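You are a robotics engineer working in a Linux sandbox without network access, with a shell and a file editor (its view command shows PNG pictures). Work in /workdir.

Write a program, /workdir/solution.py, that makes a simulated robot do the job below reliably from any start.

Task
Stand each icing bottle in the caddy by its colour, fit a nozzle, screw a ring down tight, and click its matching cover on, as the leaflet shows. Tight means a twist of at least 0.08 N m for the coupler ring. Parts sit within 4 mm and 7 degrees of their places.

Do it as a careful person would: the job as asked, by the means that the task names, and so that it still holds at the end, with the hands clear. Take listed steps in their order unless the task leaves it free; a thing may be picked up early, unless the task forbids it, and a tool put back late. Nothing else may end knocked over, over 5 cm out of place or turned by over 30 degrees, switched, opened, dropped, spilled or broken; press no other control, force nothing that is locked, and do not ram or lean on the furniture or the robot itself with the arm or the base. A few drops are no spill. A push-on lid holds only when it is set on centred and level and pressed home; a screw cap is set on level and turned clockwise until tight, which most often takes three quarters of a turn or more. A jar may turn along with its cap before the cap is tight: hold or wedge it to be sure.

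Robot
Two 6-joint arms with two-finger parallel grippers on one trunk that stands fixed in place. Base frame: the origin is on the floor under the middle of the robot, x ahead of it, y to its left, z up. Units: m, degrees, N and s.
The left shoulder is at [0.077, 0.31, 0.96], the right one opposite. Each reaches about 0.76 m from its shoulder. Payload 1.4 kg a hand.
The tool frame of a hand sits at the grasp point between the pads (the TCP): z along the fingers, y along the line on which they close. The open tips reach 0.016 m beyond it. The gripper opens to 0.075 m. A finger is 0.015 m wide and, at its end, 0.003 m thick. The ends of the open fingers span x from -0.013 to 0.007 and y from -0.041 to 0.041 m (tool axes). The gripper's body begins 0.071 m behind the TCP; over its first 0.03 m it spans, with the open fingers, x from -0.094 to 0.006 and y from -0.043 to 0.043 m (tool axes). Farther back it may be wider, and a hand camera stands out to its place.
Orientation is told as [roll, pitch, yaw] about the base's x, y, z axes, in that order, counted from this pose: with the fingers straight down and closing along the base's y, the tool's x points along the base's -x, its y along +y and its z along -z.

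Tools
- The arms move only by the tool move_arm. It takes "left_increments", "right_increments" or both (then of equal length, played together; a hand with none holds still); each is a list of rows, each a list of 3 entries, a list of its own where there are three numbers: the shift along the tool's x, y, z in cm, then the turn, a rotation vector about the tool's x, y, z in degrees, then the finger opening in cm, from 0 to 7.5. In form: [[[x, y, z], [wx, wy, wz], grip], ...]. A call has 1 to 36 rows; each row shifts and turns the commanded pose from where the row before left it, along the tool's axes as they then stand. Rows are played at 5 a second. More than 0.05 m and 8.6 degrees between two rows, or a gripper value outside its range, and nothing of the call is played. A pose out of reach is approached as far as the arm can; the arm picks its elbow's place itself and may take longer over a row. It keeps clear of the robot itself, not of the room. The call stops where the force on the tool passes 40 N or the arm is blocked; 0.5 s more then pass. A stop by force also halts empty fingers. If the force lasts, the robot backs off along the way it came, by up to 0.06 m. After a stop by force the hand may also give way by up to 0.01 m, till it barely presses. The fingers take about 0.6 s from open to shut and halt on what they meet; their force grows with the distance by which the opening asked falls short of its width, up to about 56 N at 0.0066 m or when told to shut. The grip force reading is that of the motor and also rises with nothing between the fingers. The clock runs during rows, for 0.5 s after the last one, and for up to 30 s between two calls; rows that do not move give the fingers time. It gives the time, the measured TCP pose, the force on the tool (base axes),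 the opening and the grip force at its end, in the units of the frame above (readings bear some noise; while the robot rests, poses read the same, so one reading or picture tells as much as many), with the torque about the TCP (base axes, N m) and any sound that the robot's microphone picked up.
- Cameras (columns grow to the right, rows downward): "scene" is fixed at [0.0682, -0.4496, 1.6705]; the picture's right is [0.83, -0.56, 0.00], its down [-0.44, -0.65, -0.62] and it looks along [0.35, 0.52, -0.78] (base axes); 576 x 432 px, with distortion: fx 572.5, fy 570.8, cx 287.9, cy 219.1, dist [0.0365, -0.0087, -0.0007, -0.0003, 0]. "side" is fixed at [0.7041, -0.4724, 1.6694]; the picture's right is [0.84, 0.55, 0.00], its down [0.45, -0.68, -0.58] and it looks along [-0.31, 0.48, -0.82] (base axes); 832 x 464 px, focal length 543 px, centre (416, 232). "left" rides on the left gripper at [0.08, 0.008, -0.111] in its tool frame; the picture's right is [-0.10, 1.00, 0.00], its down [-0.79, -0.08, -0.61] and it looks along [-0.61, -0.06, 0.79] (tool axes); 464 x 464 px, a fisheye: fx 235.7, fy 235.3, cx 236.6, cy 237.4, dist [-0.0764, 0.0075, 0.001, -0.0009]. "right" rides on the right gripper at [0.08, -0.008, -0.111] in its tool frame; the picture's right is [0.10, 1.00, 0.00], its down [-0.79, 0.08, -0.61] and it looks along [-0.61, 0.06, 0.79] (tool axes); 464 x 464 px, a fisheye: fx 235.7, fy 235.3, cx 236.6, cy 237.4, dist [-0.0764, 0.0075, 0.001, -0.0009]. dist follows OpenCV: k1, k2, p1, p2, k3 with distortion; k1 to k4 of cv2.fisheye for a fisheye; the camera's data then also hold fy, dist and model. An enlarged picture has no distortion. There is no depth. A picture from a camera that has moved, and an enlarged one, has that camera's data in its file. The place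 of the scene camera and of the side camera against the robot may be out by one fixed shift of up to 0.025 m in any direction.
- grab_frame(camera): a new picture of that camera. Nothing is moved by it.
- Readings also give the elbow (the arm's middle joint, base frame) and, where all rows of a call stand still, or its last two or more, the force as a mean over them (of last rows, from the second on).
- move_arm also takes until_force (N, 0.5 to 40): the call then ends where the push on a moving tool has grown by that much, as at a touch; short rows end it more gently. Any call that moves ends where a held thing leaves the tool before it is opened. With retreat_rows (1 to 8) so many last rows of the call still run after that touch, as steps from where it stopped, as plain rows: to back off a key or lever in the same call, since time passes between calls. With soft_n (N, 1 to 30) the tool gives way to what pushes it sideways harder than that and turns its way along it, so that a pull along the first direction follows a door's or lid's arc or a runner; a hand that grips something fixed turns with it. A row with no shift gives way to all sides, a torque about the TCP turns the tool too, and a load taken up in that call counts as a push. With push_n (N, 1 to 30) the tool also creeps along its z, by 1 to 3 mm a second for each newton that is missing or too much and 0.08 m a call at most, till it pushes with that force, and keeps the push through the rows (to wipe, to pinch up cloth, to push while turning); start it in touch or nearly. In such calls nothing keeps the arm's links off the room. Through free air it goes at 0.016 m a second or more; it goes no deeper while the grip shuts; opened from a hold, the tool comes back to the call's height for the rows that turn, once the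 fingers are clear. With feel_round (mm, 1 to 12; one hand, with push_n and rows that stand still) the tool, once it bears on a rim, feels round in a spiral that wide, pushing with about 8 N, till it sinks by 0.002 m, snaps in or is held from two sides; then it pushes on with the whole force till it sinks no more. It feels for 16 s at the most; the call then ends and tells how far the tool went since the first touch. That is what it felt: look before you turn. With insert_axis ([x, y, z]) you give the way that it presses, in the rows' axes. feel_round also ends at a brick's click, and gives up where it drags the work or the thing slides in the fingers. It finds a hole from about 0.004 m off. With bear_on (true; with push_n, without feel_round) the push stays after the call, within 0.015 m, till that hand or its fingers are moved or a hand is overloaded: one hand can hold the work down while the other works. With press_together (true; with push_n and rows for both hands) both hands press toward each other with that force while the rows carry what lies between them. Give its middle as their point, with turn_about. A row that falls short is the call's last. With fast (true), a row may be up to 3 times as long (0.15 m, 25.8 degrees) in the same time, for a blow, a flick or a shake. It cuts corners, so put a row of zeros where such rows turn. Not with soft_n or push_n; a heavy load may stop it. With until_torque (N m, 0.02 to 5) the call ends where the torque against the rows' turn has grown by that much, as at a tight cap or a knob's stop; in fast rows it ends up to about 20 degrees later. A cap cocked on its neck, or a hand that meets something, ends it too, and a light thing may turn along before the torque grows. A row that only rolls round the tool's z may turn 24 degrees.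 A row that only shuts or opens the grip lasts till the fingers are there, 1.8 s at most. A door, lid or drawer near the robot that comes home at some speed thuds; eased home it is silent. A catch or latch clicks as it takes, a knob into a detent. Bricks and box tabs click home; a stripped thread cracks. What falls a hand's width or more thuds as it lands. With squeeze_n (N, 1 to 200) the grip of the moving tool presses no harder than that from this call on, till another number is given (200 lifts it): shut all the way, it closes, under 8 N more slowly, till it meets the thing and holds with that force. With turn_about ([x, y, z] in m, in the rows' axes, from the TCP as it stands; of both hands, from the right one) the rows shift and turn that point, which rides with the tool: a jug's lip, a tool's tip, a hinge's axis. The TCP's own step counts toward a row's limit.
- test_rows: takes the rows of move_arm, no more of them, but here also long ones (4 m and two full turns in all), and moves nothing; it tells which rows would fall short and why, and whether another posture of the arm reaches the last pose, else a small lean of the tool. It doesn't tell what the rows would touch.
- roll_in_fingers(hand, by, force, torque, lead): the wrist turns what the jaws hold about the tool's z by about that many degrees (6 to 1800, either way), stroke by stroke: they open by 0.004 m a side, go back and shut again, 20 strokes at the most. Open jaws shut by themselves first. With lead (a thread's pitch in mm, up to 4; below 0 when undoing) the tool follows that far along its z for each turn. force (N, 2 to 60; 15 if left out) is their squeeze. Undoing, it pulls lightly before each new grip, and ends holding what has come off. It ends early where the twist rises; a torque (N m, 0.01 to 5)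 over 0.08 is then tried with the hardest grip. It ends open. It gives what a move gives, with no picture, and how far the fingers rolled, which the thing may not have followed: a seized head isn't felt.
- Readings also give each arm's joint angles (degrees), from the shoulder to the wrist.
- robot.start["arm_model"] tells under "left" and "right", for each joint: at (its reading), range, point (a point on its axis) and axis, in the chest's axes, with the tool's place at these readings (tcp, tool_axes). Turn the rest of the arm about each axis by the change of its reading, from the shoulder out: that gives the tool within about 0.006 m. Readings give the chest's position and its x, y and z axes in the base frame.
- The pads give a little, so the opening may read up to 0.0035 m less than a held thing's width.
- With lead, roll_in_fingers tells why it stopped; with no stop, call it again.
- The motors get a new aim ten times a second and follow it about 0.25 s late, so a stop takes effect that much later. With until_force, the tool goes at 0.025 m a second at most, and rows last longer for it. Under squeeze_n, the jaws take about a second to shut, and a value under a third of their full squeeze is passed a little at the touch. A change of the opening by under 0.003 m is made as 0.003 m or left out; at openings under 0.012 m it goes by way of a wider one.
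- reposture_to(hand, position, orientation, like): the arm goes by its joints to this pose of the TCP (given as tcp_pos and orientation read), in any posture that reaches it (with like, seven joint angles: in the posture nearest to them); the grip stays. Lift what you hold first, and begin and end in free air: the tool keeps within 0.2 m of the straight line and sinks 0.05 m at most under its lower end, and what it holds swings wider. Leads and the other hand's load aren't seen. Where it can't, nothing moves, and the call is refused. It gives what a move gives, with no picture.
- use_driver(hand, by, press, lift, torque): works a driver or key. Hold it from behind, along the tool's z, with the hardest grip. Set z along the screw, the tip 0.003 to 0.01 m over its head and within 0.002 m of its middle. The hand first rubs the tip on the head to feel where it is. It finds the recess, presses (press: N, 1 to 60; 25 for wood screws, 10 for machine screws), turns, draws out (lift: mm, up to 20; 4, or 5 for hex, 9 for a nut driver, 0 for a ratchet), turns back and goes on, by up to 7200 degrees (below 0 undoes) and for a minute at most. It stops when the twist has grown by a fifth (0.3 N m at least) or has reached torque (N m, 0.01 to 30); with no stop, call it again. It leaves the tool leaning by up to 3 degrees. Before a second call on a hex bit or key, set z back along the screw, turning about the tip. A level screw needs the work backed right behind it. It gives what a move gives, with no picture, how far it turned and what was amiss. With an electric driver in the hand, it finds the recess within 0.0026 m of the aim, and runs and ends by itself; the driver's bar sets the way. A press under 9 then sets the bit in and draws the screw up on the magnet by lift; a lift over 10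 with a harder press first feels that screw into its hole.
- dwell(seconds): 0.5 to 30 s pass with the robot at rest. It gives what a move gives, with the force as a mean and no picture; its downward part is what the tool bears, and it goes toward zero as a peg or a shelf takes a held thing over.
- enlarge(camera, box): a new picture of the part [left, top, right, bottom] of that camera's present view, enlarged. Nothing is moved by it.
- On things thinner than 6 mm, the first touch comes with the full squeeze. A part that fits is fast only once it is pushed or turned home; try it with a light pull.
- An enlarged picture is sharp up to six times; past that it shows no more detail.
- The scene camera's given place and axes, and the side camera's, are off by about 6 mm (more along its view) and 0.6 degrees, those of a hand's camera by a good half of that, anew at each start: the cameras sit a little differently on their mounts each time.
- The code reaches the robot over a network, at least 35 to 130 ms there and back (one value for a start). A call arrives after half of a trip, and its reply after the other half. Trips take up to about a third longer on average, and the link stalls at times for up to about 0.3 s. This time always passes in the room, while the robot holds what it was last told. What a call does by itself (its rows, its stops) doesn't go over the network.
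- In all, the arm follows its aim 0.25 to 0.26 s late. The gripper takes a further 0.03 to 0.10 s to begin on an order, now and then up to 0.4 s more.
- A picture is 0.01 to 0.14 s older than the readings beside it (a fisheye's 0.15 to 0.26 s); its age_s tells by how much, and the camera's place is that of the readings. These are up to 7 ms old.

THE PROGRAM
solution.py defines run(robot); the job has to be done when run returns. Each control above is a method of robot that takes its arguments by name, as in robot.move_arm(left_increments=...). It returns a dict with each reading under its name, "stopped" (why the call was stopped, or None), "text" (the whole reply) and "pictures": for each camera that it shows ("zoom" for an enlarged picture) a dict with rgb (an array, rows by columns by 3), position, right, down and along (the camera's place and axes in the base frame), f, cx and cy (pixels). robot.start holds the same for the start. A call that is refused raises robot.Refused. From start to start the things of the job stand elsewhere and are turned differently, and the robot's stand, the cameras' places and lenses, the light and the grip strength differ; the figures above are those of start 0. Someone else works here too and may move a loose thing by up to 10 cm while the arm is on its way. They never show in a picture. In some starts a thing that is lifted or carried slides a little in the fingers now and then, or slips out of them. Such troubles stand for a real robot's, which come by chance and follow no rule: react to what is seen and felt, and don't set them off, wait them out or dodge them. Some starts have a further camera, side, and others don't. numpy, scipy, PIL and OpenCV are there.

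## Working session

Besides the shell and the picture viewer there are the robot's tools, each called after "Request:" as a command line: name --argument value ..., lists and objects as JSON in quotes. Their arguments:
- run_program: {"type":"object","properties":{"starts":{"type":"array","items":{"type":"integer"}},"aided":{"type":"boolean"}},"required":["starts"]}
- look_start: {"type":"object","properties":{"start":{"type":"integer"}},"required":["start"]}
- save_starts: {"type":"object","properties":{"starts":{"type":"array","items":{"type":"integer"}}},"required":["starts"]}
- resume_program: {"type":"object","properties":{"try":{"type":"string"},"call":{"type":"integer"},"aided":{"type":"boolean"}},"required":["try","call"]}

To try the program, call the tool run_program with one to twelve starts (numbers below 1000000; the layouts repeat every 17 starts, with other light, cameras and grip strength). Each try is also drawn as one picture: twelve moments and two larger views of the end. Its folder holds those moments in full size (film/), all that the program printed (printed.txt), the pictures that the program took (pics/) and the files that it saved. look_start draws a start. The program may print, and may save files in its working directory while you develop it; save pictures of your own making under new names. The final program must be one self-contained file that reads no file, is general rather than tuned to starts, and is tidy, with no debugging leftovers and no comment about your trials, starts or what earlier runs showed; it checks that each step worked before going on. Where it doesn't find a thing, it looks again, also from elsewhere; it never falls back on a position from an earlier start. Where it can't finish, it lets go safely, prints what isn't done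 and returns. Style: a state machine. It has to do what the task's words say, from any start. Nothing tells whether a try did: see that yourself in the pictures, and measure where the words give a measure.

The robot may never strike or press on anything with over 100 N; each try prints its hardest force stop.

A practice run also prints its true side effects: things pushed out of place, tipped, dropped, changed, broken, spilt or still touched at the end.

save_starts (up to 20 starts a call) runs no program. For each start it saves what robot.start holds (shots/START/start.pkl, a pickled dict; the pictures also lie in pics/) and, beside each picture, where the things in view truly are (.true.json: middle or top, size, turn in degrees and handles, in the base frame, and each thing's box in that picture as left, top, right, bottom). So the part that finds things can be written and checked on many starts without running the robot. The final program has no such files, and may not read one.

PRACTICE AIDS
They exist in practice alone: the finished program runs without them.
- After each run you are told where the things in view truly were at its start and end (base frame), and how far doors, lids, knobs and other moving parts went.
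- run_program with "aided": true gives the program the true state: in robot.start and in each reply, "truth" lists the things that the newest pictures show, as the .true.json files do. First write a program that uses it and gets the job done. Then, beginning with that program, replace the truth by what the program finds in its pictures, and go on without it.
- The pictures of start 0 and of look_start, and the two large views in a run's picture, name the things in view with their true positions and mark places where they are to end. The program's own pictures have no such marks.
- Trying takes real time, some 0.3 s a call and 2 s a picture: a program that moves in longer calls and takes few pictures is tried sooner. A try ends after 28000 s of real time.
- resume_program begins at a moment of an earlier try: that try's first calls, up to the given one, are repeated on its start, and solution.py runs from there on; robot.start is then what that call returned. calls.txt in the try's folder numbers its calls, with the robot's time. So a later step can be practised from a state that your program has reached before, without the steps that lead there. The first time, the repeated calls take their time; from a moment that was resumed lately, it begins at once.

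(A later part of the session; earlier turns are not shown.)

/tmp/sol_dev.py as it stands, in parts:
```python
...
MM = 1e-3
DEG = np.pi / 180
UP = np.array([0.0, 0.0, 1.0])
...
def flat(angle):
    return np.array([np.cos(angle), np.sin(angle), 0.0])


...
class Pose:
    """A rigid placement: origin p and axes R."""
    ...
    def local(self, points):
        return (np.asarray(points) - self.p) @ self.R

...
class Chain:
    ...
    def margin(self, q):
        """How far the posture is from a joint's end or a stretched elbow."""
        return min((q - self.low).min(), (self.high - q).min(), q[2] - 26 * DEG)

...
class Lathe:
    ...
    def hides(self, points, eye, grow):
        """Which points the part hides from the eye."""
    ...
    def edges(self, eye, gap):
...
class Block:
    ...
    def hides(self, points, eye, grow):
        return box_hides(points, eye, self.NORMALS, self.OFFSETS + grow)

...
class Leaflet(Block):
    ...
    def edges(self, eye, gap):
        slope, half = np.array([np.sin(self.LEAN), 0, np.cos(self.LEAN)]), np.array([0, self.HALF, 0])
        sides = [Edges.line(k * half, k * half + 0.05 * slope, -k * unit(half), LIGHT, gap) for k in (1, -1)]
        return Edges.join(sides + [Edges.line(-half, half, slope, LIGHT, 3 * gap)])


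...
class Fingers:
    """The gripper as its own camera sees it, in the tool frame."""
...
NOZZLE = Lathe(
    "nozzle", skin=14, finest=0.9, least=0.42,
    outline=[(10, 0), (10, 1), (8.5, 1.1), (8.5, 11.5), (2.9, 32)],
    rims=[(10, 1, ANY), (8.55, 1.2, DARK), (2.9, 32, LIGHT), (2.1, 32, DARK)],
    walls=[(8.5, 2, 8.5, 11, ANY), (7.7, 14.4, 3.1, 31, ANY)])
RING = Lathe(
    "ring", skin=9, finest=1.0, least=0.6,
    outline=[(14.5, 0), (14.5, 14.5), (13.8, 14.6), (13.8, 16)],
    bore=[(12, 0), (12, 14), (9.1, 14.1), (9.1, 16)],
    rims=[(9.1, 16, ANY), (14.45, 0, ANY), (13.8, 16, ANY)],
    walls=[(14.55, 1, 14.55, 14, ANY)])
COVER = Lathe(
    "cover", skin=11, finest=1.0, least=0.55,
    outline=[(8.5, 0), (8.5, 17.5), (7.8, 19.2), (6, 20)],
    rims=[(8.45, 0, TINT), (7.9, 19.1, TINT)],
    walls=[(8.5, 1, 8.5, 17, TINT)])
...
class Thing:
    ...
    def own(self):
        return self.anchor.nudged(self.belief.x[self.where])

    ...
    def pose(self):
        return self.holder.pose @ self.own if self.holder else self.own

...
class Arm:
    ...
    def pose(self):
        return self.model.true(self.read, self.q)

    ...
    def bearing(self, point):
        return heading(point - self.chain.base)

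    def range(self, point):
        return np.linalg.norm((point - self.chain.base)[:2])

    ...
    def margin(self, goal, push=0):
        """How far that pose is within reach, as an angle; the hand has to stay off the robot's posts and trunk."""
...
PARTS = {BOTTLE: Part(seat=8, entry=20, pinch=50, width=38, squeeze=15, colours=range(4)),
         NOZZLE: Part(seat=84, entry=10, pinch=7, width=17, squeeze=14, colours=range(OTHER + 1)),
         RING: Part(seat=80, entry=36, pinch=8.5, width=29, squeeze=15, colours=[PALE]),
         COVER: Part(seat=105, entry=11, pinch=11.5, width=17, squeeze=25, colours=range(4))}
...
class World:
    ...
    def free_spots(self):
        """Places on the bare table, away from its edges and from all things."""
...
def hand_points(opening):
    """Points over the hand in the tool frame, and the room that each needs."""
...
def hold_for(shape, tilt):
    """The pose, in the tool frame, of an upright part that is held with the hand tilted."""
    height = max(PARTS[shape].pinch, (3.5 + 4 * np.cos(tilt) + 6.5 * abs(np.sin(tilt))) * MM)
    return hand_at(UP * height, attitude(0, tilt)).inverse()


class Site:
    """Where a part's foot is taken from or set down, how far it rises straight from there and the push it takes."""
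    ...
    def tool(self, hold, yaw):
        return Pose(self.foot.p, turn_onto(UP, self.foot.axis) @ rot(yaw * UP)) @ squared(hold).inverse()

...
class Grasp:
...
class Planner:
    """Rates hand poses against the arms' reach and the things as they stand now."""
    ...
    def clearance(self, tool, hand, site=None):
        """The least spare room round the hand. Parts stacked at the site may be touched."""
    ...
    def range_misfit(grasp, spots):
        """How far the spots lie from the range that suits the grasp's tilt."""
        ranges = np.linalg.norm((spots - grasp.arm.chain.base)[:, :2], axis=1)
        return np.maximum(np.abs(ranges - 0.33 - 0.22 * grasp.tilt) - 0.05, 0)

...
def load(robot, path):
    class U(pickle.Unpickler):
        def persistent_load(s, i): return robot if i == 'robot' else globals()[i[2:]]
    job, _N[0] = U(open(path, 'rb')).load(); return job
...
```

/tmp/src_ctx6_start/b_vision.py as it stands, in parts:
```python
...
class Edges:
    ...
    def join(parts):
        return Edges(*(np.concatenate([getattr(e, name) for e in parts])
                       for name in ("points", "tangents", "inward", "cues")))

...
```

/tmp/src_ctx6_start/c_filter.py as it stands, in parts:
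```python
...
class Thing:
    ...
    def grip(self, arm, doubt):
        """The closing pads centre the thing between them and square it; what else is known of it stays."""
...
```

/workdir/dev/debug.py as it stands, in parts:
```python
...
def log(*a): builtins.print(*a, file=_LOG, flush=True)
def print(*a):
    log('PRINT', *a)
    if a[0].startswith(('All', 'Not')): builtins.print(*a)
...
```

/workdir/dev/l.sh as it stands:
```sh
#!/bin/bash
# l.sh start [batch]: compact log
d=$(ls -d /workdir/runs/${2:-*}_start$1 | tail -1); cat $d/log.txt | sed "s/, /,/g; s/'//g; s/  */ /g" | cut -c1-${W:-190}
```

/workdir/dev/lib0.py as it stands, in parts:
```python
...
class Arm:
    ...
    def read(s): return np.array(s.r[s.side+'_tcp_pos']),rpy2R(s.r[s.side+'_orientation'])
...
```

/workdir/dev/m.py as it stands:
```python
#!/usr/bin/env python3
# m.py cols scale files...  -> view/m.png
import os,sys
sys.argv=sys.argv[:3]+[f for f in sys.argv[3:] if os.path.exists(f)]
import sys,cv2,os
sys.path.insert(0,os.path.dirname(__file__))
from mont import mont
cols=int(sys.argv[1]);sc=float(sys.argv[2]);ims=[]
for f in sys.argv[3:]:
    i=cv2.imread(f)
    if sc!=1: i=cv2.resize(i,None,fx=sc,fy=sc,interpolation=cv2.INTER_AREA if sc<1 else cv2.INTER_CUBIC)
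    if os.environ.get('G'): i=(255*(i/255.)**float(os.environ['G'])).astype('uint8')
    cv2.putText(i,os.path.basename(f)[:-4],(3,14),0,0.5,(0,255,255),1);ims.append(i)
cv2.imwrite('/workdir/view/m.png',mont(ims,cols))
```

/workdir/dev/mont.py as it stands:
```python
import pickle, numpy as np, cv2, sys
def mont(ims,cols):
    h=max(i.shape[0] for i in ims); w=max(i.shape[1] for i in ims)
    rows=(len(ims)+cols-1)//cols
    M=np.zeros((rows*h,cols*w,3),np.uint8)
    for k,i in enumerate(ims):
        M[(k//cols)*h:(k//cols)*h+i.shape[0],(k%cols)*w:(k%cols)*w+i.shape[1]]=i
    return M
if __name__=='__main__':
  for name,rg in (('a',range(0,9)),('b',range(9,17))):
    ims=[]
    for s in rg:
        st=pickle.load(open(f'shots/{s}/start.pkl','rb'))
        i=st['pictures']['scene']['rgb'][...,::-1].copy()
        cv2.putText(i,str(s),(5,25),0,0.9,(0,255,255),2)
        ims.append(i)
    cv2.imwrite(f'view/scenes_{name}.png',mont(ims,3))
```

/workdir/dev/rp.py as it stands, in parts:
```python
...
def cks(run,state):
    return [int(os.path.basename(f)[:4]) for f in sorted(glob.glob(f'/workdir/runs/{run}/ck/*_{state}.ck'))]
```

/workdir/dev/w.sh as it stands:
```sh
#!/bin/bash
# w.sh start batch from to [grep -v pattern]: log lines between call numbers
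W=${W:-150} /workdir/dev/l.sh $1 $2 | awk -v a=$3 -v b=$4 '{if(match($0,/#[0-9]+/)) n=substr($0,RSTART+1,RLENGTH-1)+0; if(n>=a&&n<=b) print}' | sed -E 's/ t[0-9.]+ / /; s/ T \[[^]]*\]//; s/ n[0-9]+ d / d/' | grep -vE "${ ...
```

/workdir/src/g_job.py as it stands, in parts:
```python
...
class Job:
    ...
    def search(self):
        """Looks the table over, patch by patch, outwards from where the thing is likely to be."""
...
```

```bash
cd /workdir; cat > dev/pk.py <<'E'
#!/usr/bin/env python3
# per pick: ERR of the part just after the lift minus ERR before the grip, radial/lateral/z
import sys,re,glob,numpy as np
rows=[]
for d in sorted(sum((glob.glob(f'/workdir/runs/{b}_start*') for b in sys.argv[2:]),[])):
    L=open(d+'/log.txt').read().split('\n')
    for i,l in enumerate(L):
        if not l.startswith('== fetch'): continue
        m=re.search(r"\('(\w+)', '(\w+)'\).*\('(\w+)', 'tilt', ([-\d.]+), 'yaw', ([-\d.]+)",l);shape,col,side,tilt,yaw=m.groups()
        if shape not in sys.argv[1]: continue
        before=[];after=[];grip=None;prev=None
        for k in L[i+1:]:
            if k.startswith('== '): break
            e=re.search(r'ERR\[(.*?)\]',k)
            if k.startswith('#'):
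                p=np.array(eval(re.search(r' (\[[^]]*\]) F',k)[1]))
                if 'squeeze' in k: grip=(k.split()[0],re.search(r' o ([\d.]+)',k)[1],p,prev)
                prev=p
            if e and not grip: before.append(eval(e[1]))
            if e and '* q' in k: after.append((np.array(eval(e[1])),re.search(r'own (\[.*?\])',k)[1]))
        if after and before:
            y=np.radians(float(yaw));f=lambda v:f'{v[0]*np.cos(y)+v[1]*np.sin(y):+.0f} {-v[0]*np.sin(y)+v[1]*np.cos(y):+.0f} {v[2]:+.0f}'
            b=np.median(before[-5:],0);print(d[-12:].replace('start',''),grip[0],shape[:4],side[0],'t'+str(round(float(tilt))),'o'+grip[1],'z',grip[2][2],'|',' | '.join(f(a-b) for a,_ in after),after[0][1].replace(' ',''))
E
python3 dev/pk.py nozzle 022 024 025 | awk '{printf "%s\n",$0}' | cut -c1-90
```

```text
022_108 #237 nozz r t42 o16.3 z 755.0 | +0 +0 +1 | +0 +0 +0 [7.0,0.0,19.9]
022_108 #270 nozz r t42 o16.3 z 751.3 | +1 -0 +0 | +1 -0 +0 [7.4,0.1,19.4]
022_108 #312 nozz r t37 o16.3 z 755.0 | +1 -0 +1 | +1 -0 +1 [5.8,0.1,20.0]
022_108 #353 nozz r t37 o16.3 z 754.9 | +0 +1 +1 | +0 +1 +1 [6.3,0.1,19.8]
022_108 #397 nozz r t31 o16.3 z 755.3 | +1 +1 +1 | +1 -0 +1 [5.9,0.0,20.3]
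022_109 #232 nozz r t37 o16.1 z 755.1 | +0 +1 +1 | +0 +1 +1 [6.2,0.2,21.6]
022_109 #275 nozz l t31 o16.6 z 753.7 | -1 -0 +2 | -2 +0 +1 [3.0,-0.1,20.0]
022_109 #320 nozz l t24 o16.3 z 754.1 | -0 -2 +1 | -1 -1 +1 [3.7,-0.0,20.2]
022_109 #366 nozz r t16 o16.6 z 754.2 | -0 -1 +3 | -2 -1 +3 [3.1,0.2,19.9]
022_110 #196 nozz r t31 o16.4 z 754.2 | +1 -0 +0 | -0 -1 +0 [6.1,0.2,19.9]
022_110 #238 nozz r t24 o16.4 z 754.0 | +1 -1 +0 | -0 -1 +0 [3.9,0.2,20.4]
022_110 #280 nozz r t16 o16.4 z 753.5 | -0 -1 +1 | -0 -1 +1 [2.2,0.1,20.2]
022_110 #323 nozz l t31 o16.4 z 754.9 | +1 -0 +2 | +1 -0 +1 [4.5,-0.1,20.2]
022_111 #258 nozz l t37 o16.4 z 754.9 | +1 -1 +2 | +1 -1 +0 [2.8,0.1,20.1]
022_111 #311 nozz l t37 o16.4 z 754.4 | +1 -1 +1 | +1 +1 +0 [4.5,0.0,20.8]
022_111 #353 nozz l t24 o16.4 z 754.6 | +0 +0 +2 | -0 +1 +1 [3.7,0.0,20.1]
022_111 #395 nozz l t16 o16.4 z 753.2 | +0 -1 +2 | +0 +0 +1 [0.5,-0.0,19.5]
022_113 #216 nozz l t24 o16.3 z 753.3 | -1 -2 +1 | +0 +0 +0 [3.4,0.1,18.8]
022_113 #258 nozz l t16 o16.6 z 752.9 | +0 +0 +2 | -0 +1 +1 [1.9,0.1,19.3]
022_113 #301 nozz l t16 o16.3 z 753.4 | +1 +1 +1 | +1 +1 +1 [1.2,-0.0,19.8]
022_113 #343 nozz l t24 o16.6 z 754.4 | -1 -1 +1 | -1 +1 +1 [3.4,0.1,20.8]
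022_114 #200 nozz l t31 o16.3 z 753.9 | +0 +0 +1 | +0 +0 +0 [3.1,-0.1,21.3]
022_114 #242 nozz l t24 o16.3 z 754.6 | -1 -1 +3 | -1 -1 +1 [2.2,-0.1,21.6]
022_114 #283 nozz l t16 o16.4 z 754.0 | +0 -1 +2 | +0 +0 +1 [0.8,-0.1,20.3]
022_114 #326 nozz l t16 o16.6 z 754.4 | +0 +0 +3 | +0 +0 +3 [1.5,-0.0,20.8]
022_116 #224 nozz r t37 o16.3 z 755.1 | +0 +1 +1 | +0 +1 +1 [8.1,0.2,20.1]
022_116 #268 nozz r t31 o16.3 z 754.9 | +1 -0 +1 | +1 -0 +1 [5.9,0.2,20.0]
022_116 #313 nozz r t24 o16.3 z 754.7 | +1 +1 +1 | +1 +1 +1 [3.8,0.2,20.3]
022_116 #357 nozz l t37 o16.5 z 756.0 | +0 +1 +2 | +0 +0 +1 [5.6,-0.0,20.3]
024_108 #301 nozz r t42 o16.3 z 754.8 | +0 +0 +0 [6.7,0.0,20.1]
024_108 #358 nozz r t37 o16.3 z 750.9 | +0 +0 +1 | -1 +1 +1 [5.9,-0.1,19.8]
024_108 #411 nozz r t37 o16.3 z 755.3 | -0 -1 +1 [7.0,0.1,19.7]
024_108 #460 nozz r t31 o16.3 z 755.2 | +0 +0 +1 | +0 +0 +1 [6.0,0.1,20.1]
024_108 #531 nozz l t42 o16.7 z 753.9 | -4 +1 +2 | -2 +0 +1 [4.3,0.1,19.4]
024_109 #267 nozz r t37 o16.3 z 753.9 | +0 +1 +0 | +0 +1 +0 [7.4,0.3,18.8]
024_109 #333 nozz r t24 o16.1 z 752.2 | -0 +1 +0 | -0 +1 +0 [2.3,0.1,19.9]
024_109 #384 nozz r t16 o16.3 z 752.6 | -1 +1 +1 | -1 +1 +1 [2.0,0.1,19.3]
024_109 #433 nozz l t16 o16.6 z 754.4 | -0 -2 +2 | -1 -2 +2 [2.7,-0.0,20.5]
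024_112 #422 nozz l t37 o16.4 z 754.8 | -1 +1 +2 | -1 -1 +1 [5.0,-0.1,19.7]
024_112 #474 nozz r t42 o16.4 z 755.0 | +0 -1 +1 | +0 +0 +1 [5.9,0.1,19.7]
024_112 #516 nozz l t16 o16.7 z 749.8 | +0 +1 +0 | -1 +1 +0 [0.1,-0.0,19.7]
024_112 #569 nozz l t31 o16.1 z 755.3 | +0 +0 +2 | +0 +0 +1 [3.4,-0.1,21.0]
024_112 #621 nozz l t31 o16.4 z 754.4 | -1 -1 +1 | -1 -1 +0 [3.7,0.1,20.4]
024_116 #317 nozz r t37 o16.3 z 755.5 | +0 +0 +1 | +0 +0 +1 [7.3,0.2,20.0]
024_116 #367 nozz r t31 o16.3 z 755.1 | +1 +1 +1 | +0 +1 +1 [5.4,0.2,20.1]
024_116 #417 nozz r t24 o16.3 z 755.6 | +0 +0 +1 [4.8,0.2,21.1]
024_116 #472 nozz l t37 o16.6 z 754.4 | -2 -0 +2 | -1 -0 +1 [3.5,0.1,20.0]
025_108 #299 nozz r t42 o16.3 z 754.9 | +0 +1 +0 | -2 +1 -1 [7.2,0.1,19.5]
025_108 #356 nozz l t42 o16.3 z 750.1 | +0 +0 +2 | +0 +0 +2 [6.5,-0.1,19.4]
025_108 #405 nozz r t37 o16.3 z 755.2 | +1 -1 +1 | +1 -1 +1 [6.4,0.0,19.7]
025_108 #458 nozz r t31 o16.3 z 754.8 | +0 +0 +0 | +0 +0 +0 [5.8,-0.0,20.0]
025_108 #509 nozz l t42 o16.3 z 756.1 | -0 +1 +3 | -1 +1 +1 [7.4,-0.0,20.0]
025_112 #288 nozz l t37 o16.7 z 753.0 | -4 +0 +1 [2.8,0.2,19.3]
025_112 #337 nozz r t42 o16.4 z 754.9 | -1 +3 +0 | -1 +3 +0 [7.9,0.1,20.3]
025_112 #383 nozz l t24 o16.4 z 749.5 | -1 -1 +2 | -1 -1 +2 [3.1,0.1,20.2]
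025_112 #435 nozz l t31 o16.4 z 754.2 | -1 -1 +1 | -1 -1 +0 [3.1,-0.1,20.7]
025_112 #492 nozz l t16 o16.4 z 748.3 | -0 +1 +1 | -0 +1 +1 [1.3,-0.0,20.2]
025_112 #545 nozz l t31 o16.4 z 754.9 | -1 -1 +0 | -1 -0 -1 [5.1,0.0,20.0]
025_115 #241 nozz r t16 o16.7 z 752.8 | +1 -0 +1 [0.4,0.1,20.0]
025_115 #290 nozz r t16 o16.5 z 752.6 | +1 -1 +1 | +2 -1 +1 [2.2,0.1,19.5]
025_115 #340 nozz r t16 o16.5 z 753.1 | +1 -0 +1 | +0 +0 +1 [1.3,0.1,20.0]
025_115 #389 nozz r t8 o16.5 z 752.5 | +0 +0 +1 | +0 +0 +1 [-0.3,0.1,19.6]
025_117 #238 nozz l t37 o16.7 z 753.4 | -5 +1 +2 [2.8,0.1,18.8]
```

```bash
cd /workdir; cat > /tmp/t1.py <<'E'
import sys;sys.path.insert(0,'dev')
from rp import *
from sol_dev import *
for shape in (NOZZLE,RING,COVER):
  for tilt in (16,31,42):
    hold=hold_for(shape,tilt*DEG);site=Site(shape,Pose(),0);tool=site.tool(hold,0);F=Fingers(PARTS[shape].width)
    out=[]
    for az in range(20,141,10):
        eye=-0.45*flat(az*DEG)+UP*.2
        e=shape.edges(eye,MM);out.append(1-F.hides(tool.local(e.points),tool.local(eye),1.2*MM).mean())
    print(shape.name,tilt,np.round(out,2))
run='025_start117'
print(cks(run,'recover'))
job=S.load(object(),f'runs/{run}/ck/0324_recover.ck');w=job.world
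P=Planner(w);spots=w.free_spots();print(len(spots),job.part.own.p,job.part.own.axis)
mis=P.range_misfit(Grasp(job.arm,job.part.own,0,0),spots)
for spot in spots[np.argsort(mis+0.1*np.linalg.norm(spots-job.part.pose.p,axis=1))[:60:6]]:
    site=Site(NOZZLE,Pose(spot),.02);t=site.tool(job.part.own,job.arm.bearing(spot))
    print(spot,job.arm.margin(t)/DEG,P.clearance(t,hand_points(.032),site)/MM)
E
python3 /tmp/t1.py; tail -22 /tmp/rp.log; grep '^==' runs/025_start117/log.txt | sed -n '28,60p' | cut -c1-110
```

```text
   seel#258 leaflet q0.92 sh0.87 n48 d [0.1, 3.2, -2.4] 0.6 own [638.6, 192.3, 743.0] lean 0.7  
   seel#258 caddy q0.91 sh0.81 n176 d [0.1, 0.1, 0.7] 0.4 own [549.6, 94.1, 739.6] lean 0.4  
   seel#258 pink bottle q0.89 sh0.68 n55 d [-0.1, -0.2, 0.3] 0.1 own [-100.4, 0.5, 8.3] lean 0.4  
   seel#258 yellow bottle q0.86/0.88 sh0.67 n58 d [-1.3, 0.1, 1.5] 0.5 own [-32.6, 0.2, 8.1] lean 0.3  
   seel#261 green bottle* q0.68/0.67/0.67 sh0.75 n123 d [0.6, 0.1, -0.4] 0.6 own [28.6, 0.9, 73.5] lean 2.3  
   seel#261 caddy q0.87/0.87 sh0.58 n295 d [-0.9, 1.2, 1.1] 0.2 own [549.5, 94.1, 739.6] lean 0.4  
   seel#261 yellow bottle q0.87/0.90 sh0.66 n126 d [-1.2, -0.2, 1.2] 0.5 own [-32.5, 0.2, 8.1] lean 0.3  
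   seel#261 nozzle q0.73/0.76 sh1.00 n90 d [1.1, -3.4, -0.5] 0.7 own [589.8, -127.1, 744.7] lean 0.1  
   seer#262 caddy q0.73/0.73 sh0.75 n339 d [-2.3, -2.2, -0.7] 0.5 own [549.4, 94.3, 739.5] lean 0.4  
   seer#262 pink bottle q0.75/0.75 sh0.38 n63 d [5.2, 7.0, -2.9] 0.8 own [-100.4, 0.5, 8.4] lean 0.4  
   seer#262 yellow bottle q0.71/0.71 sh0.64 n104 d [3.5, 4.5, -2.0] 0.7 own [-32.6, -0.1, 8.4] lean 0.4  
   seer#262 green bottle* q0.80/0.79/0.79 sh0.63 n100 d [9.6, 10.3, -5.2] 0.4 own [29.5, 0.9, 72.2] lean 2.4  
PRINT nozzle 16 [0.47 0.46 0.42 0.45 0.42 0.45 0.47 0.38 0.35 0.39 0.42 0.46 0.5 ]
PRINT nozzle 31 [0.35 0.41 0.4  0.44 0.46 0.46 0.47 0.44 0.4  0.4  0.46 0.51 0.59]
PRINT nozzle 42 [0.33 0.37 0.39 0.44 0.46 0.47 0.48 0.45 0.45 0.45 0.52 0.61 0.68]
PRINT ring 16 [0.66 0.62 0.58 0.53 0.5  0.47 0.41 0.34 0.36 0.36 0.44 0.5  0.57]
PRINT ring 31 [0.6  0.56 0.51 0.47 0.39 0.37 0.37 0.4  0.49 0.49 0.51 0.57 0.64]
PRINT ring 42 [0.56 0.48 0.42 0.35 0.3  0.35 0.39 0.49 0.51 0.52 0.54 0.6  0.68]
PRINT cover 16 [0.47 0.58 0.57 0.56 0.5  0.45 0.41 0.38 0.38 0.43 0.44 0.55 0.58]
PRINT cover 31 [0.42 0.49 0.51 0.44 0.41 0.38 0.39 0.42 0.47 0.51 0.55 0.58 0.59]
PRINT cover 42 [0.38 0.39 0.38 0.38 0.38 0.37 0.41 0.52 0.55 0.52 0.54 0.57 0.6 ]
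PRINT [261, 282, 303, 324, 344, 365, 386, 407, 546]
== choose real274 ('bottle', 'blue') blue bottle  
== fetch real275 ('nozzle', 'pink') nozzle ('left', 'tilt', 37.0, 'yaw', -47.0, 2.13) 
== carry real302 ('nozzle', 'pink') nozzle  
== lower real314 ('nozzle', 'pink') nozzle ('left', 'tilt', 36.3, 'yaw', -18.6, 2.0) 
== recover real332 ('nozzle', 'pink') nozzle  
== carry real333 ('nozzle', 'pink') nozzle  
== lower real346 ('nozzle', 'pink') nozzle ('left', 'tilt', 36.1, 'yaw', -18.6, 2.0) 
== recover real368 ('nozzle', 'pink') nozzle  
== carry real369 ('nozzle', 'pink') nozzle  
== lower real381 ('nozzle', 'pink') nozzle ('left', 'tilt', 47.0, 'yaw', -18.6, 2.0) 
== recover real403 ('nozzle', 'pink') nozzle  
== carry real405 ('nozzle', 'pink') nozzle  
== lower real419 ('nozzle', 'pink') nozzle ('left', 'tilt', 44.9, 'yaw', -18.6, 2.0) 
== recover real441 ('nozzle', 'pink') nozzle  
== carry real444 ('nozzle', 'pink') nozzle  
== lower real457 ('nozzle', 'pink') nozzle ('left', 'tilt', 46.2, 'yaw', -18.6, 2.0) 
== recover real477 ('nozzle', 'pink') nozzle  
== carry real479 ('nozzle', 'pink') nozzle  
== lower real493 ('nozzle', 'pink') nozzle ('left', 'tilt', 46.3, 'yaw', -18.6, 2.0) 
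== recover real515 ('nozzle', 'pink') nozzle  
== carry real517 ('nozzle', 'pink') nozzle  
== lower real533 ('nozzle', 'pink') nozzle ('left', 'tilt', 47.0, 'yaw', -18.6, 2.0) 
== recover real554 ('nozzle', 'pink') nozzle  
== carry real556 ('nozzle', 'pink') nozzle  
== lower real568 ('nozzle', 'pink') nozzle ('left', 'tilt', 46.9, 'yaw', -18.6, 2.0) 
== recover real586 ('nozzle', 'pink') nozzle  
== choose real593 ('nozzle', 'pink') nozzle  
== search real593 None   
== choose real864 None   
== fetch real864 ('nozzle', 'yellow') nozzle ('left', 'tilt', 42.0, 'yaw', 31.9, 2.07) 
== recover real873 ('nozzle', 'yellow') nozzle  
== choose real875 ('nozzle', 'yellow') nozzle  
== search real875 None   Traceback (most recent call last):
  File "/tmp/t1.py", line 13, in <module>
    print(cks(run,'recover'))
    ~~~~~^^^^^^^^^^^^^^^^^^^^
  File "/tmp/sol_dev.py", line 2021, in print
    if a[0].startswith(('All', 'Not')): builtins.print(*a)
       ^^^^^^^^^^^^^^^
AttributeError: 'list' object has no attribute 'startswith'
```

```bash
cd /workdir; (W=170 dev/w.sh 112 025 212 243 'caddy|leaflet|ring q|cover q|nozzle q|(pink|yellow|green) bottle'; echo; W=170 dev/w.sh 112 025 336 352 'leaflet|ring q|cover q|nozzle q|bottle q';echo;  W=170 dev/w.sh 112 025 434 460 'caddy|leaflet|ring q|cover q|nozzle q|(pink|yellow|green) bottle') | cut -c1-130
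```

```text
#212 l n1 [527.5,496.2,790.1] F [-7.5,-2.4,1.3] o 53.0 0.0 lag [0.9,-0.4,0.2]
#213 l n2 {squeeze_n: 15} [528.3,496.9,790.4] F [-1.4,-0.9,1.6] o 36.9 10.0 lag [1.2,0.4,0.4]
#214 l n4 [529.1,496.6,809.5] F [3.7,3.0,-2.8] o 36.9 9.8 lag [0.9,-0.3,-2.9]
 seel#216 blue bottle* q0.97 sh0.83 d[0.1,0.1,0.0] 0.9 own [27.0,0.1,54.1] lean 0.9 ERR[10,-1,1] 
== carry real275 (bottle,blue) blue bottle 
#217 l n23 [562.3,-6.3,911.0] F [-11.1,6.2,-4.4] o 36.9 10.2 lag [3.9,1.8,-1.0]
 seel#219 blue bottle* q0.77/0.81/0.79 sh0.81 d[-0.4,0.3,0.1] 0.1 own [27.0,0.1,54.1] lean 0.9 ERR[13,-4,0] 
#220 r n5 [250.0,-368.4,940.0] F [2.1,-0.4,1.0] o 14.6 0.1 lag [0.1,-1.2,0.1]
== lower real286 (bottle,blue) blue bottle (left,tilt,31.9,yaw,-46.7,1.86) 
#221 l n8 [558.7,-4.4,830.9] F [2.4,-1.1,0.8] o 36.9 10.0 lag [-0.3,3.1,-0.3]
 seel#223 blue bottle* q0.97 sh0.70 d[-0.3,0.5,0.4] 0.3 own [26.9,0.1,54.2] lean 1.1 ERR[14,-4,0] 
 seer#224 blue bottle* q0.56/0.81/0.82 sh0.77 d[-32.7,-29.3,16.7] 0.4 own [30.5,-0.8,58.0] lean 1.8 ERR[13,-4,-6] 
#225 l n3 [550.3,-15.4,827.9] F [8.6,-4.7,-1.3] o 36.9 10.1 lag [-0.9,1.8,-4.2]
#226 l n1 [551.5,-16.8,828.6] F [8.0,-4.2,-1.1] o 36.9 10.1 lag [0.2,0.5,-0.6]
#227 l n1 [551.6,-17.6,827.8] F [3.0,-1.9,-0.1] o 36.9 11.0 lag [0.3,-0.3,1.6]
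 seel#229 blue bottle* q0.59/0.96/0.66 sh0.72 d[1.2,-1.6,0.7] 3.4 own [27.9,0.2,52.9] lean 1.2 ERR[12,-6,0] 
 seer#230 blue bottle* q0.70/0.85/0.85 sh0.77 d[-8.7,-7.1,3.1] 1.5 own [29.5,-1.7,54.7] lean 2.1 ERR[11,-4,-2] 
#231 l n1 [553.4,-16.7,823.0] F [5.5,-2.9,0.1] o 36.9 9.4 lag [-0.0,-0.7,1.4]
#232 l n1 [553.8,-16.6,819.5] F [-9.6,6.7,-0.6] o 36.9 9.7 lag [0.5,-0.6,1.0]
#233 l n1 [553.5,-16.3,817.6] F [1.0,-0.5,2.1] o 36.9 9.9 lag [0.2,-0.3,2.1]
#234 l n1 [554.9,-16.4,817.4] F [-0.6,0.8,3.6] o 36.9 10.2 lag [1.6,-0.4,4.9]
#235 l n1 [556.5,-17.6,816.6] F [-1.5,0.8,6.4] o 36.9 10.1 lag [3.1,-1.6,7.0]
#236 l n1 [555.6,-16.7,818.1] F [-8.0,5.0,-1.6] o 36.9 10.1 lag [2.3,-0.7,1.4]
PRINT lower: the blue bottle is held up 17 mm over its place
== recover real310 (bottle,blue) blue bottle 
#237 l n1 [556.5,-16.8,818.4] F [1.1,-1.8,0.7] o 36.9 9.8 lag [0.8,-0.1,0.3]
== carry real311 (bottle,blue) blue bottle 
#238 r n4 [247.5,-460.5,959.6] F [-3.3,3.0,-2.5] o 14.6 0.1 lag [-2.1,-0.2,-0.1]
#239 l n8 [554.6,-14.6,914.2] F [-8.1,5.6,-2.7] o 36.9 10.2 lag [-0.0,-0.6,1.7]
 seel#241 blue bottle* q0.94 sh0.82 d[2.9,-1.3,1.2] 2.2 own [28.2,-0.7,52.6] lean 1.6 ERR[12,-4,0] 
#242 r n5 [251.1,-371.2,939.9] F [3.9,-1.2,1.0] o 14.6 0.0 lag [1.2,2.1,0.3]
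== lower real320 (bottle,blue) blue bottle (left,tilt,31.2,yaw,-17.6,1.87) 
#243 l n8 [560.4,-7.0,829.8] F [5.5,-4.0,0.3] o 36.9 9.8 lag [-0.2,0.3,-1.2]

#336 r n1 [587.4,-129.8,755.0] F [-6.3,-2.7,1.8] o 31.6 0.1 lag [-0.4,-0.3,1.2]
#337 r n2 {squeeze_n: 14} [589.1,-128.8,754.9] F [-1.2,-0.1,1.6] o 16.4 13.2 lag [1.5,0.9,0.4]
#338 r n4 [588.7,-127.8,773.3] F [0.3,-0.8,-3.1] o 16.4 13.1 lag [-0.4,1.0,-3.6]
 seer#340 nozzle* q0.74/0.73/0.74 sh0.87 d[0.1,0.2,-0.2] 0.6 own [7.9,0.1,20.3] lean 0.4 ERR[12,-3,0] 
 seel#341 nozzle* q0.51/0.63/0.45 sh0.37 d[-0.6,-0.1,0.3] 0.2 own [8.0,0.1,20.2] lean 0.4 ERR[12,-3,0] 
== carry real473 (nozzle,yellow) nozzle 
#342 l n8 [248.2,459.5,960.8] F [-1.8,-2.5,-3.5] o 16.7 0.1 lag [-1.8,-0.5,0.4]
#343 r n17 [549.6,125.5,914.9] F [-4.9,-3.6,-0.3] o 16.4 12.4 lag [-0.2,0.1,2.9]
 seer#345 nozzle* q0.48/0.48/0.51 sh0.79 d[4.6,4.4,-0.8] 0.5 own [8.0,0.1,20.2] lean 4.0 ERR[14,-3,1] 
 seer#345 caddy q0.85/0.82 sh0.39 d[0.5,2.0,1.2] 0.3 own [550.3,91.4,738.1] lean 0.9 ERR[13,-5,-2] 
PRINT carry: things have moved where the nozzle is to go
== recover real485 (nozzle,yellow) nozzle 
#346 r n1 [550.1,125.3,916.1] F [-5.0,-3.1,-1.6] o 16.4 12.6 lag [-0.2,0.4,0.8]
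== carry real486 (nozzle,yellow) nozzle 
== carry real486 (nozzle,yellow) nozzle (SPOT,[460.0,60.0,740.0])
#347 r n5 [459.9,60.1,907.7] F [0.0,-0.5,-2.6] o 16.4 12.3 lag [-1.3,-1.2,-4.1]
 seer#349 nozzle* q0.56/0.57/0.55 sh0.89 d[-2.8,-2.9,-0.5] 3.8 own [9.9,0.1,20.1] lean 4.5 ERR[12,-4,0] 
 seer#349 caddy q0.78/0.80 sh0.64 d[-0.6,0.9,1.3] 0.6 own [550.2,91.7,738.1] lean 0.9 ERR[13,-4,-2] 
== lower real491 (nozzle,yellow) nozzle (right,tilt,42.3,yaw,42.0,2.0) (SPOT,[460.0,60.0,740.0])
#350 r n12 [462.5,62.2,769.3] F [-3.5,-2.5,1.9] o 16.4 12.8 lag [1.1,0.6,1.6]
 seer#352 nozzle* q0.62/0.67/0.69 sh0.87 d[1.6,1.7,0.5] 1.8 own [8.6,0.1,20.5] lean 1.9 ERR[12,-4,0] 
 seer#352 caddy q0.75 sh0.27 d[-1.8,-1.5,-0.1] 0.3 own [550.0,91.6,738.1] lean 0.9 ERR[12,-4,-2] 

#434 l n1 [486.3,-122.5,755.3] F [2.6,-3.2,0.2] o 32.5 0.2 lag [0.4,0.5,0.9]
#435 l n2 {squeeze_n: 14} [485.1,-123.2,754.2] F [-1.2,0.4,1.9] o 16.4 9.6 lag [-1.0,-0.5,-0.6]
#436 l n4 [484.5,-122.6,771.1] F [0.1,-0.6,-3.0] o 16.4 9.4 lag [-0.5,0.5,-5.1]
 seel#438 nozzle* q0.85/0.91/0.92 sh0.65 d[1.4,-1.7,-0.3] 2.1 own [3.1,-0.1,20.7] lean 1.8 ERR[11,-5,1] 
 seer#439 nozzle* q0.78 sh0.30 d[-6.4,-6.3,5.0] 0.5 own [3.3,-0.1,20.4] lean 1.5 ERR[11,-5,0] 
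== carry real612 (nozzle,blue) nozzle 
#440 r n1 [249.8,-459.1,959.3] F [-0.3,-0.7,-0.1] o 14.3 0.1 lag [-0.2,0.9,-0.8]
#441 l n13 [561.1,-7.5,913.4] F [-4.5,2.1,-2.3] o 16.4 10.1 lag [2.4,1.3,1.2]
 seel#443 nozzle* q0.48/0.52/0.49 sh0.68 d[1.4,-1.0,-0.8] 0.2 own [3.3,-0.1,20.5] lean 4.4 ERR[10,-5,0] 
 seel#443 blue bottle q0.88 sh0.68 d[-0.7,0.5,0.9] 0.7 own [100.5,0.7,8.7] lean 1.0 ERR[11,-5,-1] 
#444 r n5 [249.8,-369.7,940.6] F [2.5,-1.5,2.1] o 14.3 0.1 lag [-0.2,-0.5,0.5]
== lower real624 (nozzle,blue) nozzle (left,tilt,29.6,yaw,-31.8,2.0) 
#445 l n5 [558.3,-9.6,865.7] F [-8.3,5.5,-1.0] o 16.4 9.8 lag [-0.1,-0.8,1.2]
 seel#447 nozzle* q0.70/0.72/0.72 sh0.64 d[1.7,-1.1,-0.9] 0.4 own [3.3,-0.1,20.4] lean 1.2 ERR[11,-5,0] 
 seel#447 blue bottle q0.90 sh0.66 d[-0.9,-0.0,0.3] 0.5 own [100.5,0.7,8.7] lean 1.0 ERR[11,-5,-1] 
 seer#448 blue bottle q0.78/0.85 sh0.65 d[7.8,8.2,-4.6] 0.8 own [100.4,0.7,8.7] lean 1.1 ERR[3,-9,-1] 
 seer#448 nozzle* q0.44 sh0.34 d[19.0,18.3,-7.9] 0.1 own [3.4,-0.0,20.3] lean 1.0 ERR[11,-5,1] 
#449 l n2 [549.7,-12.8,857.9] F [8.9,-4.8,0.1] o 16.4 9.5 lag [-1.7,0.3,-3.0]
#450 l n1 [549.8,-11.9,856.3] F [-0.7,1.2,-1.7] o 16.4 9.9 lag [-1.7,1.2,-1.6]
#451 l n1 [549.9,-13.5,855.2] F [1.2,-0.8,0.0] o 16.4 9.4 lag [-1.6,-0.3,0.2]
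 seel#453 nozzle* q0.73/0.71/0.71 sh0.64 d[2.0,-1.3,-1.0] 0.5 own [3.3,-0.0,20.2] lean 1.2 ERR[11,-5,1] 
 seel#453 blue bottle q0.12/0.74 sh0.55 d[0.9,1.7,0.1] 0.2 own [97.9,5.6,9.2] lean 2.9 ERR[11,-6,-2] 
 seer#454 blue bottle q0.55/0.76 sh0.58 d[2.8,5.8,-4.2] 3.3 own [96.9,4.2,7.4] lean 0.7 ERR[8,-5,-4] 
 seer#454 nozzle* q0.42/0.38/0.58 sh0.39 d[-0.8,-1.2,0.5] 0.5 own [6.5,0.1,22.3] lean 15.3 ERR[5,-2,-3] 
PRINT lower: a pose is out of the left arms reach
== recover real640 (nozzle,blue) nozzle 
#455 l n1 [549.6,-13.6,855.1] F [0.8,-1.2,-0.4] o 16.4 9.8 lag [-0.3,-0.7,0.3]
== carry real643 (nozzle,blue) nozzle 
== carry real643 (nozzle,blue) nozzle (SPOT,[440.0,100.0,740.0])
#456 r n4 [250.4,-461.4,961.6] F [-4.3,2.6,-3.9] o 14.3 0.1 lag [0.4,-1.6,1.4]
#457 l n10 [446.4,94.3,911.5] F [5.9,-3.8,0.3] o 16.4 9.7 lag [2.3,-3.3,-0.5]
 seel#459 nozzle* q0.38/0.32/0.39 sh0.68 d[4.4,-2.0,1.8] 4.8 own [3.6,-0.3,19.6] lean 4.3 ERR[9,-1,5] 
== lower real651 (nozzle,blue) nozzle (left,tilt,13.3,yaw,-27.8,2.0) (SPOT,[440.0,100.0,740.0])
#460 l n12 [441.0,98.6,763.7] F [0.7,1.0,2.9] o 16.4 9.2 lag [-0.7,-0.3,1.1]
```

```bash
cd /workdir; (W=170 dev/w.sh 112 025 219 230 '^#|^=='; echo; W=170 dev/w.sh 112 025 443 454 '^#|^==') | cut -c1-130; d=runs/025_start112/dbg; python3 dev/m.py 3 0.9 $d/0223.jpg $d/0224.jpg $d/0230.jpg $d/0447.jpg $d/0448.jpg $d/0454.jpg
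```

```text
 seel#219 blue bottle* q0.77/0.81/0.79 sh0.81 d[-0.4,0.3,0.1] 0.1 own [27.0,0.1,54.1] lean 0.9 ERR[13,-4,0] 
 seel#219 leaflet q0.96 sh0.44 d[-0.0,1.2,-0.9] 0.3 own [639.7,191.7,741.2] lean 0.1 
 seel#219 caddy q0.90 sh0.42 d[0.6,0.5,0.0] 0.2 own [549.5,91.8,738.8] lean 0.7 ERR[12,-4,-1] 
 seel#219 yellow bottle q0.89 sh0.21 d[0.6,0.4,-1.5] 0.1 own [-33.1,0.3,8.7] lean 0.8 ERR[12,-4,0] 
 seel#219 green bottle q0.89 sh0.70 d[0.4,1.5,1.0] 0.4 own [32.8,0.6,8.0] lean 1.0 ERR[13,-4,-1] 
 seel#223 blue bottle* q0.97 sh0.70 d[-0.3,0.5,0.4] 0.3 own [26.9,0.1,54.2] lean 1.1 ERR[14,-4,0] 
 seel#223 caddy q0.95 sh0.36 d[-0.0,1.2,1.4] 0.4 own [549.6,92.1,738.8] lean 0.8 ERR[12,-4,-1] 
 seel#223 green bottle q0.89 sh0.66 d[0.0,0.1,0.3] 0.7 own [32.8,0.6,8.1] lean 1.1 ERR[13,-4,-1] 
 seel#223 nozzle q0.70/0.76 sh1.00 d[0.4,-3.9,-2.1] 0.4 own [487.0,-122.7,744.8] lean 0.1 ERR[12,-5,1] 
 seel#223 nozzle q0.64/0.68 sh1.00 d[0.5,-2.6,-1.1] 0.8 own [538.0,-125.9,744.5] lean 0.1 ERR[13,-5,0] 
 seel#223 nozzle q0.85/0.88 sh0.51 d[-0.1,-0.4,0.4] 0.5 own [589.1,-129.2,744.3] lean 0.1 ERR[13,-4,0] 
 seel#223 ring q0.90 sh1.00 d[-0.5,0.1,1.1] 0.3 own [586.2,-179.5,743.2] lean 0.1 ERR[13,-6,-1] 
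 seel#223 ring q0.89 sh0.87 d[-0.1,-0.9,0.1] 0.3 own [535.2,-176.2,743.7] lean 0.1 ERR[13,-5,0] 
 seel#223 ring q0.98 sh0.87 d[-0.1,-1.4,-0.4] 0.3 own [484.1,-172.8,743.9] lean 0.2 ERR[13,-5,0] 
 seel#223 pink cover q0.82/0.82 sh0.80 d[-0.1,2.4,0.8] 0.1 own [531.9,-226.6,743.9] lean 0.0 ERR[13,-6,0] 
 seel#223 blue cover q0.61/0.74 sh0.76 d[0.3,-2.0,-1.1] 0.3 own [481.0,-223.6,744.3] lean 0.2 
 seer#224 leaflet q0.77 sh0.30 d[2.3,3.4,8.4] 0.2 own [639.7,191.7,741.2] lean 0.1 
 seer#224 caddy q0.36/0.79 sh0.55 d[0.4,-0.0,-1.4] 2.7 own [539.3,81.6,738.4] lean 0.9 ERR[2,-14,-2] 
 seer#224 yellow bottle q0.83/0.86 sh0.44 d[12.6,15.8,-8.3] 0.8 own [-33.1,0.3,8.6] lean 0.9 ERR[3,-14,-1] 
 seer#224 green bottle q0.76/0.76 sh0.65 d[2.4,3.0,-1.0] 1.6 own [32.8,0.4,8.4] lean 1.4 ERR[3,-14,-1] 
 seer#224 blue bottle* q0.56/0.81/0.82 sh0.77 d[-32.7,-29.3,16.7] 0.4 own [30.5,-0.8,58.0] lean 1.8 ERR[13,-4,-6] 
 seer#224 nozzle q0.24/0.61 sh0.77 d[26.1,23.0,-26.2] 0.4 own [430.4,-124.3,745.2] lean 0.1 ERR[6,-9,1] 
 seer#224 nozzle q0.41/0.71 sh1.00 d[-9.0,-7.4,4.7] 1.0 own [481.3,-127.2,744.3] lean 0.1 ERR[6,-9,0] 
 seer#224 nozzle q0.28/0.76 sh0.51 d[7.4,3.9,-6.2] 0.6 own [530.5,-130.9,744.0] lean 0.1 ERR[6,-10,0] 
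 seer#224 ring q0.82 sh0.20 d[34.9,26.5,-38.8] 0.4 own [433.0,-169.6,743.9] lean 0.1 ERR[13,-6,0] 
 seel#229 blue bottle* q0.59/0.96/0.66 sh0.72 d[1.2,-1.6,0.7] 3.4 own [27.9,0.2,52.9] lean 1.2 ERR[12,-6,0] 
 seel#229 green bottle q0.08/0.58 sh0.67 d[-1.7,-1.2,1.0] 0.5 own [32.8,0.4,8.4] lean 1.5 MISSING
 seel#229 nozzle q0.72/0.72 sh1.00 d[1.7,-1.9,-1.8] 0.3 own [485.0,-124.7,743.9] lean 0.1 ERR[10,-7,0] 
 seel#229 nozzle q0.64/0.75 sh1.00 d[3.6,-4.2,-3.3] 0.6 own [535.7,-127.4,743.6] lean 0.2 ERR[11,-6,0] 
 seel#229 ring q0.63/0.87 sh0.75 d[-9.1,18.4,9.9] 0.7 own [584.3,-181.8,743.0] lean 0.1 ERR[11,-8,-1] 
 seel#229 ring q0.53/0.90 sh0.88 d[-5.4,17.0,9.2] 1.1 own [532.8,-178.0,743.5] lean 0.1 ERR[11,-7,0] 
 seel#229 ring q0.88/0.99 sh0.87 d[-2.0,-0.0,0.6] 0.5 own [483.8,-173.2,744.0] lean 0.2 ERR[13,-5,0] 
 seel#229 pink cover q0.66/0.71 sh0.84 d[-1.7,6.3,2.8] 0.2 own [531.7,-227.1,743.9] lean 0.0 ERR[13,-6,0] 
 seel#229 blue cover q0.68/0.84 sh0.76 d[0.3,-14.5,-6.3] 0.6 own [480.3,-224.0,744.3] lean 0.3 
 seer#230 caddy q0.79/0.79 sh0.50 d[2.0,2.5,-1.8] 0.9 own [541.7,84.6,738.3] lean 1.1 ERR[4,-11,-2] 
 seer#230 yellow bottle q0.78 sh0.33 d[10.5,13.4,-7.0] 0.4 own [-33.1,0.3,8.6] lean 1.1 ERR[4,-10,-1] 
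 seer#230 green bottle q0.69/0.71 sh0.65 d[0.3,0.4,0.1] 1.3 own [32.8,0.4,8.5] lean 1.7 ERR[5,-11,-1] 
 seer#230 blue bottle* q0.70/0.85/0.85 sh0.77 d[-8.7,-7.1,3.1] 1.5 own [29.5,-1.7,54.7] lean 2.1 ERR[11,-4,-2] 
 seer#230 nozzle q0.64/0.65 sh0.70 d[0.5,0.4,-0.4] 0.8 own [434.0,-121.8,745.4] lean 0.2 ERR[10,-7,1] 
 seer#230 nozzle q0.76/0.76 sh1.00 d[-0.1,-0.1,-0.0] 0.4 own [486.3,-123.8,743.9] lean 0.2 ERR[11,-6,0] 
 seer#230 nozzle q0.72/0.73 sh0.67 d[8.9,5.8,-6.7] 0.4 own [536.9,-126.7,743.4] lean 0.2 ERR[12,-6,-1] 
 seer#230 ring q1.00 sh0.29 d[5.9,3.7,-6.1] 0.1 own [432.5,-170.1,744.5] lean 0.1 ERR[12,-6,0] 

 seel#443 nozzle* q0.48/0.52/0.49 sh0.68 d[1.4,-1.0,-0.8] 0.2 own [3.3,-0.1,20.5] lean 4.4 ERR[10,-5,0] 
 seel#443 leaflet q1.00 sh0.37 d[-1.2,0.1,-0.9] 0.4 own [638.9,191.8,741.6] lean 0.2 
 seel#443 caddy q0.87/0.87 sh0.35 d[-0.7,-0.1,0.6] 0.3 own [549.1,90.9,738.1] lean 1.0 ERR[12,-5,-2] 
 seel#443 yellow bottle q0.89 sh0.41 d[0.5,0.4,-0.8] 0.3 own [-32.7,-0.0,9.2] lean 0.8 ERR[11,-5,-1] 
 seel#443 green bottle q0.98 sh0.52 d[-0.2,0.1,0.5] 0.2 own [31.8,0.1,9.4] lean 0.6 ERR[11,-5,0] 
 seel#443 blue bottle q0.88 sh0.68 d[-0.7,0.5,0.9] 0.7 own [100.5,0.7,8.7] lean 1.0 ERR[11,-5,-1] 
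 seel#443 nozzle q0.59/0.59 sh0.96 d[-3.2,0.9,1.4] 1.1 own [-0.1,0.1,83.7] lean 0.3 ERR[11,-5,-1] 
 seel#447 nozzle* q0.70/0.72/0.72 sh0.64 d[1.7,-1.1,-0.9] 0.4 own [3.3,-0.1,20.4] lean 1.2 ERR[11,-5,0] 
 seel#447 blue bottle q0.90 sh0.66 d[-0.9,-0.0,0.3] 0.5 own [100.5,0.7,8.7] lean 1.0 ERR[11,-5,-1] 
 seel#447 nozzle q0.87/0.88 sh0.58 d[-3.4,0.4,2.1] 0.9 own [-0.2,0.0,83.6] lean 0.2 ERR[11,-5,-1] 
 seel#447 ring q0.91 sh1.00 d[-0.6,-2.0,-1.2] 0.4 own [584.9,-179.4,742.8] lean 0.6 ERR[12,-5,-1] 
 seer#448 leaflet q0.66 sh0.25 d[1.4,3.2,5.2] 0.4 own [638.9,191.9,741.6] lean 0.3 
 seer#448 caddy q0.40/0.77 sh0.64 d[1.7,1.8,-2.9] 2.2 own [539.9,83.5,737.7] lean 1.0 ERR[2,-12,-2] 
 seer#448 pink bottle q0.70 sh0.30 d[-1.4,-2.3,0.0] 0.9 own [-99.2,0.9,9.0] lean 1.0 ERR[3,-11,-2] 
 seer#448 yellow bottle q0.80/0.81 sh0.65 d[10.5,13.2,-6.8] 0.9 own [-32.8,-0.0,9.2] lean 0.9 ERR[3,-11,-2] 
 seer#448 green bottle q0.84/0.79 sh0.54 d[-0.6,-1.2,0.7] 0.6 own [32.0,0.7,9.4] lean 0.3 ERR[3,-11,-1] 
 seer#448 blue bottle q0.78/0.85 sh0.65 d[7.8,8.2,-4.6] 0.8 own [100.4,0.7,8.7] lean 1.1 ERR[3,-9,-1] 
 seer#448 nozzle* q0.44 sh0.34 d[19.0,18.3,-7.9] 0.1 own [3.4,-0.0,20.3] lean 1.0 ERR[11,-5,1] 
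 seer#448 nozzle q0.51/0.61 sh0.66 d[-0.2,-1.3,-0.2] 0.8 own [-0.1,0.1,83.2] lean 0.4 ERR[5,-10,-3] 
 seel#453 nozzle* q0.73/0.71/0.71 sh0.64 d[2.0,-1.3,-1.0] 0.5 own [3.3,-0.0,20.2] lean 1.2 ERR[11,-5,1] 
 seel#453 blue bottle q0.12/0.74 sh0.55 d[0.9,1.7,0.1] 0.2 own [97.9,5.6,9.2] lean 2.9 ERR[11,-6,-2] 
 seel#453 ring q0.95 sh0.88 d[0.9,-1.8,-0.5] 0.4 own [584.7,-179.5,742.8] lean 0.6 ERR[12,-6,-1] 
 seer#454 leaflet q0.59 sh0.29 d[1.2,1.5,0.2] 0.8 own [639.1,191.9,741.7] lean 0.3 
 seer#454 caddy q0.79/0.78 sh0.65 d[0.1,-0.3,-0.6] 0.3 own [542.5,87.3,736.3] lean 1.3 ERR[5,-8,-4] 
 seer#454 pink bottle q0.76 sh0.30 d[3.1,4.3,-2.1] 0.6 own [-99.2,0.9,9.0] lean 1.2 ERR[5,-8,-4] 
 seer#454 yellow bottle q0.73/0.78 sh0.65 d[8.1,10.4,-5.3] 0.8 own [-32.8,-0.1,9.2] lean 1.1 ERR[5,-8,-3] 
 seer#454 green bottle q0.82/0.83 sh0.54 d[-2.7,-3.2,1.9] 0.4 own [32.0,0.7,9.1] lean 0.6 ERR[5,-8,-2] 
 seer#454 blue bottle q0.55/0.76 sh0.58 d[2.8,5.8,-4.2] 3.3 own [96.9,4.2,7.4] lean 0.7 ERR[8,-5,-4] 
 seer#454 nozzle* q0.42/0.38/0.58 sh0.39 d[-0.8,-1.2,0.5] 0.5 own [6.5,0.1,22.3] lean 15.3 ERR[5,-2,-3] 
 seer#454 nozzle q0.59/0.63 sh0.57 d[-2.9,-3.2,1.3] 0.4 own [-0.2,0.1,83.2] lean 0.3 ERR[6,-8,-3] 
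PRINT lower: a pose is out of the left arms reach
```

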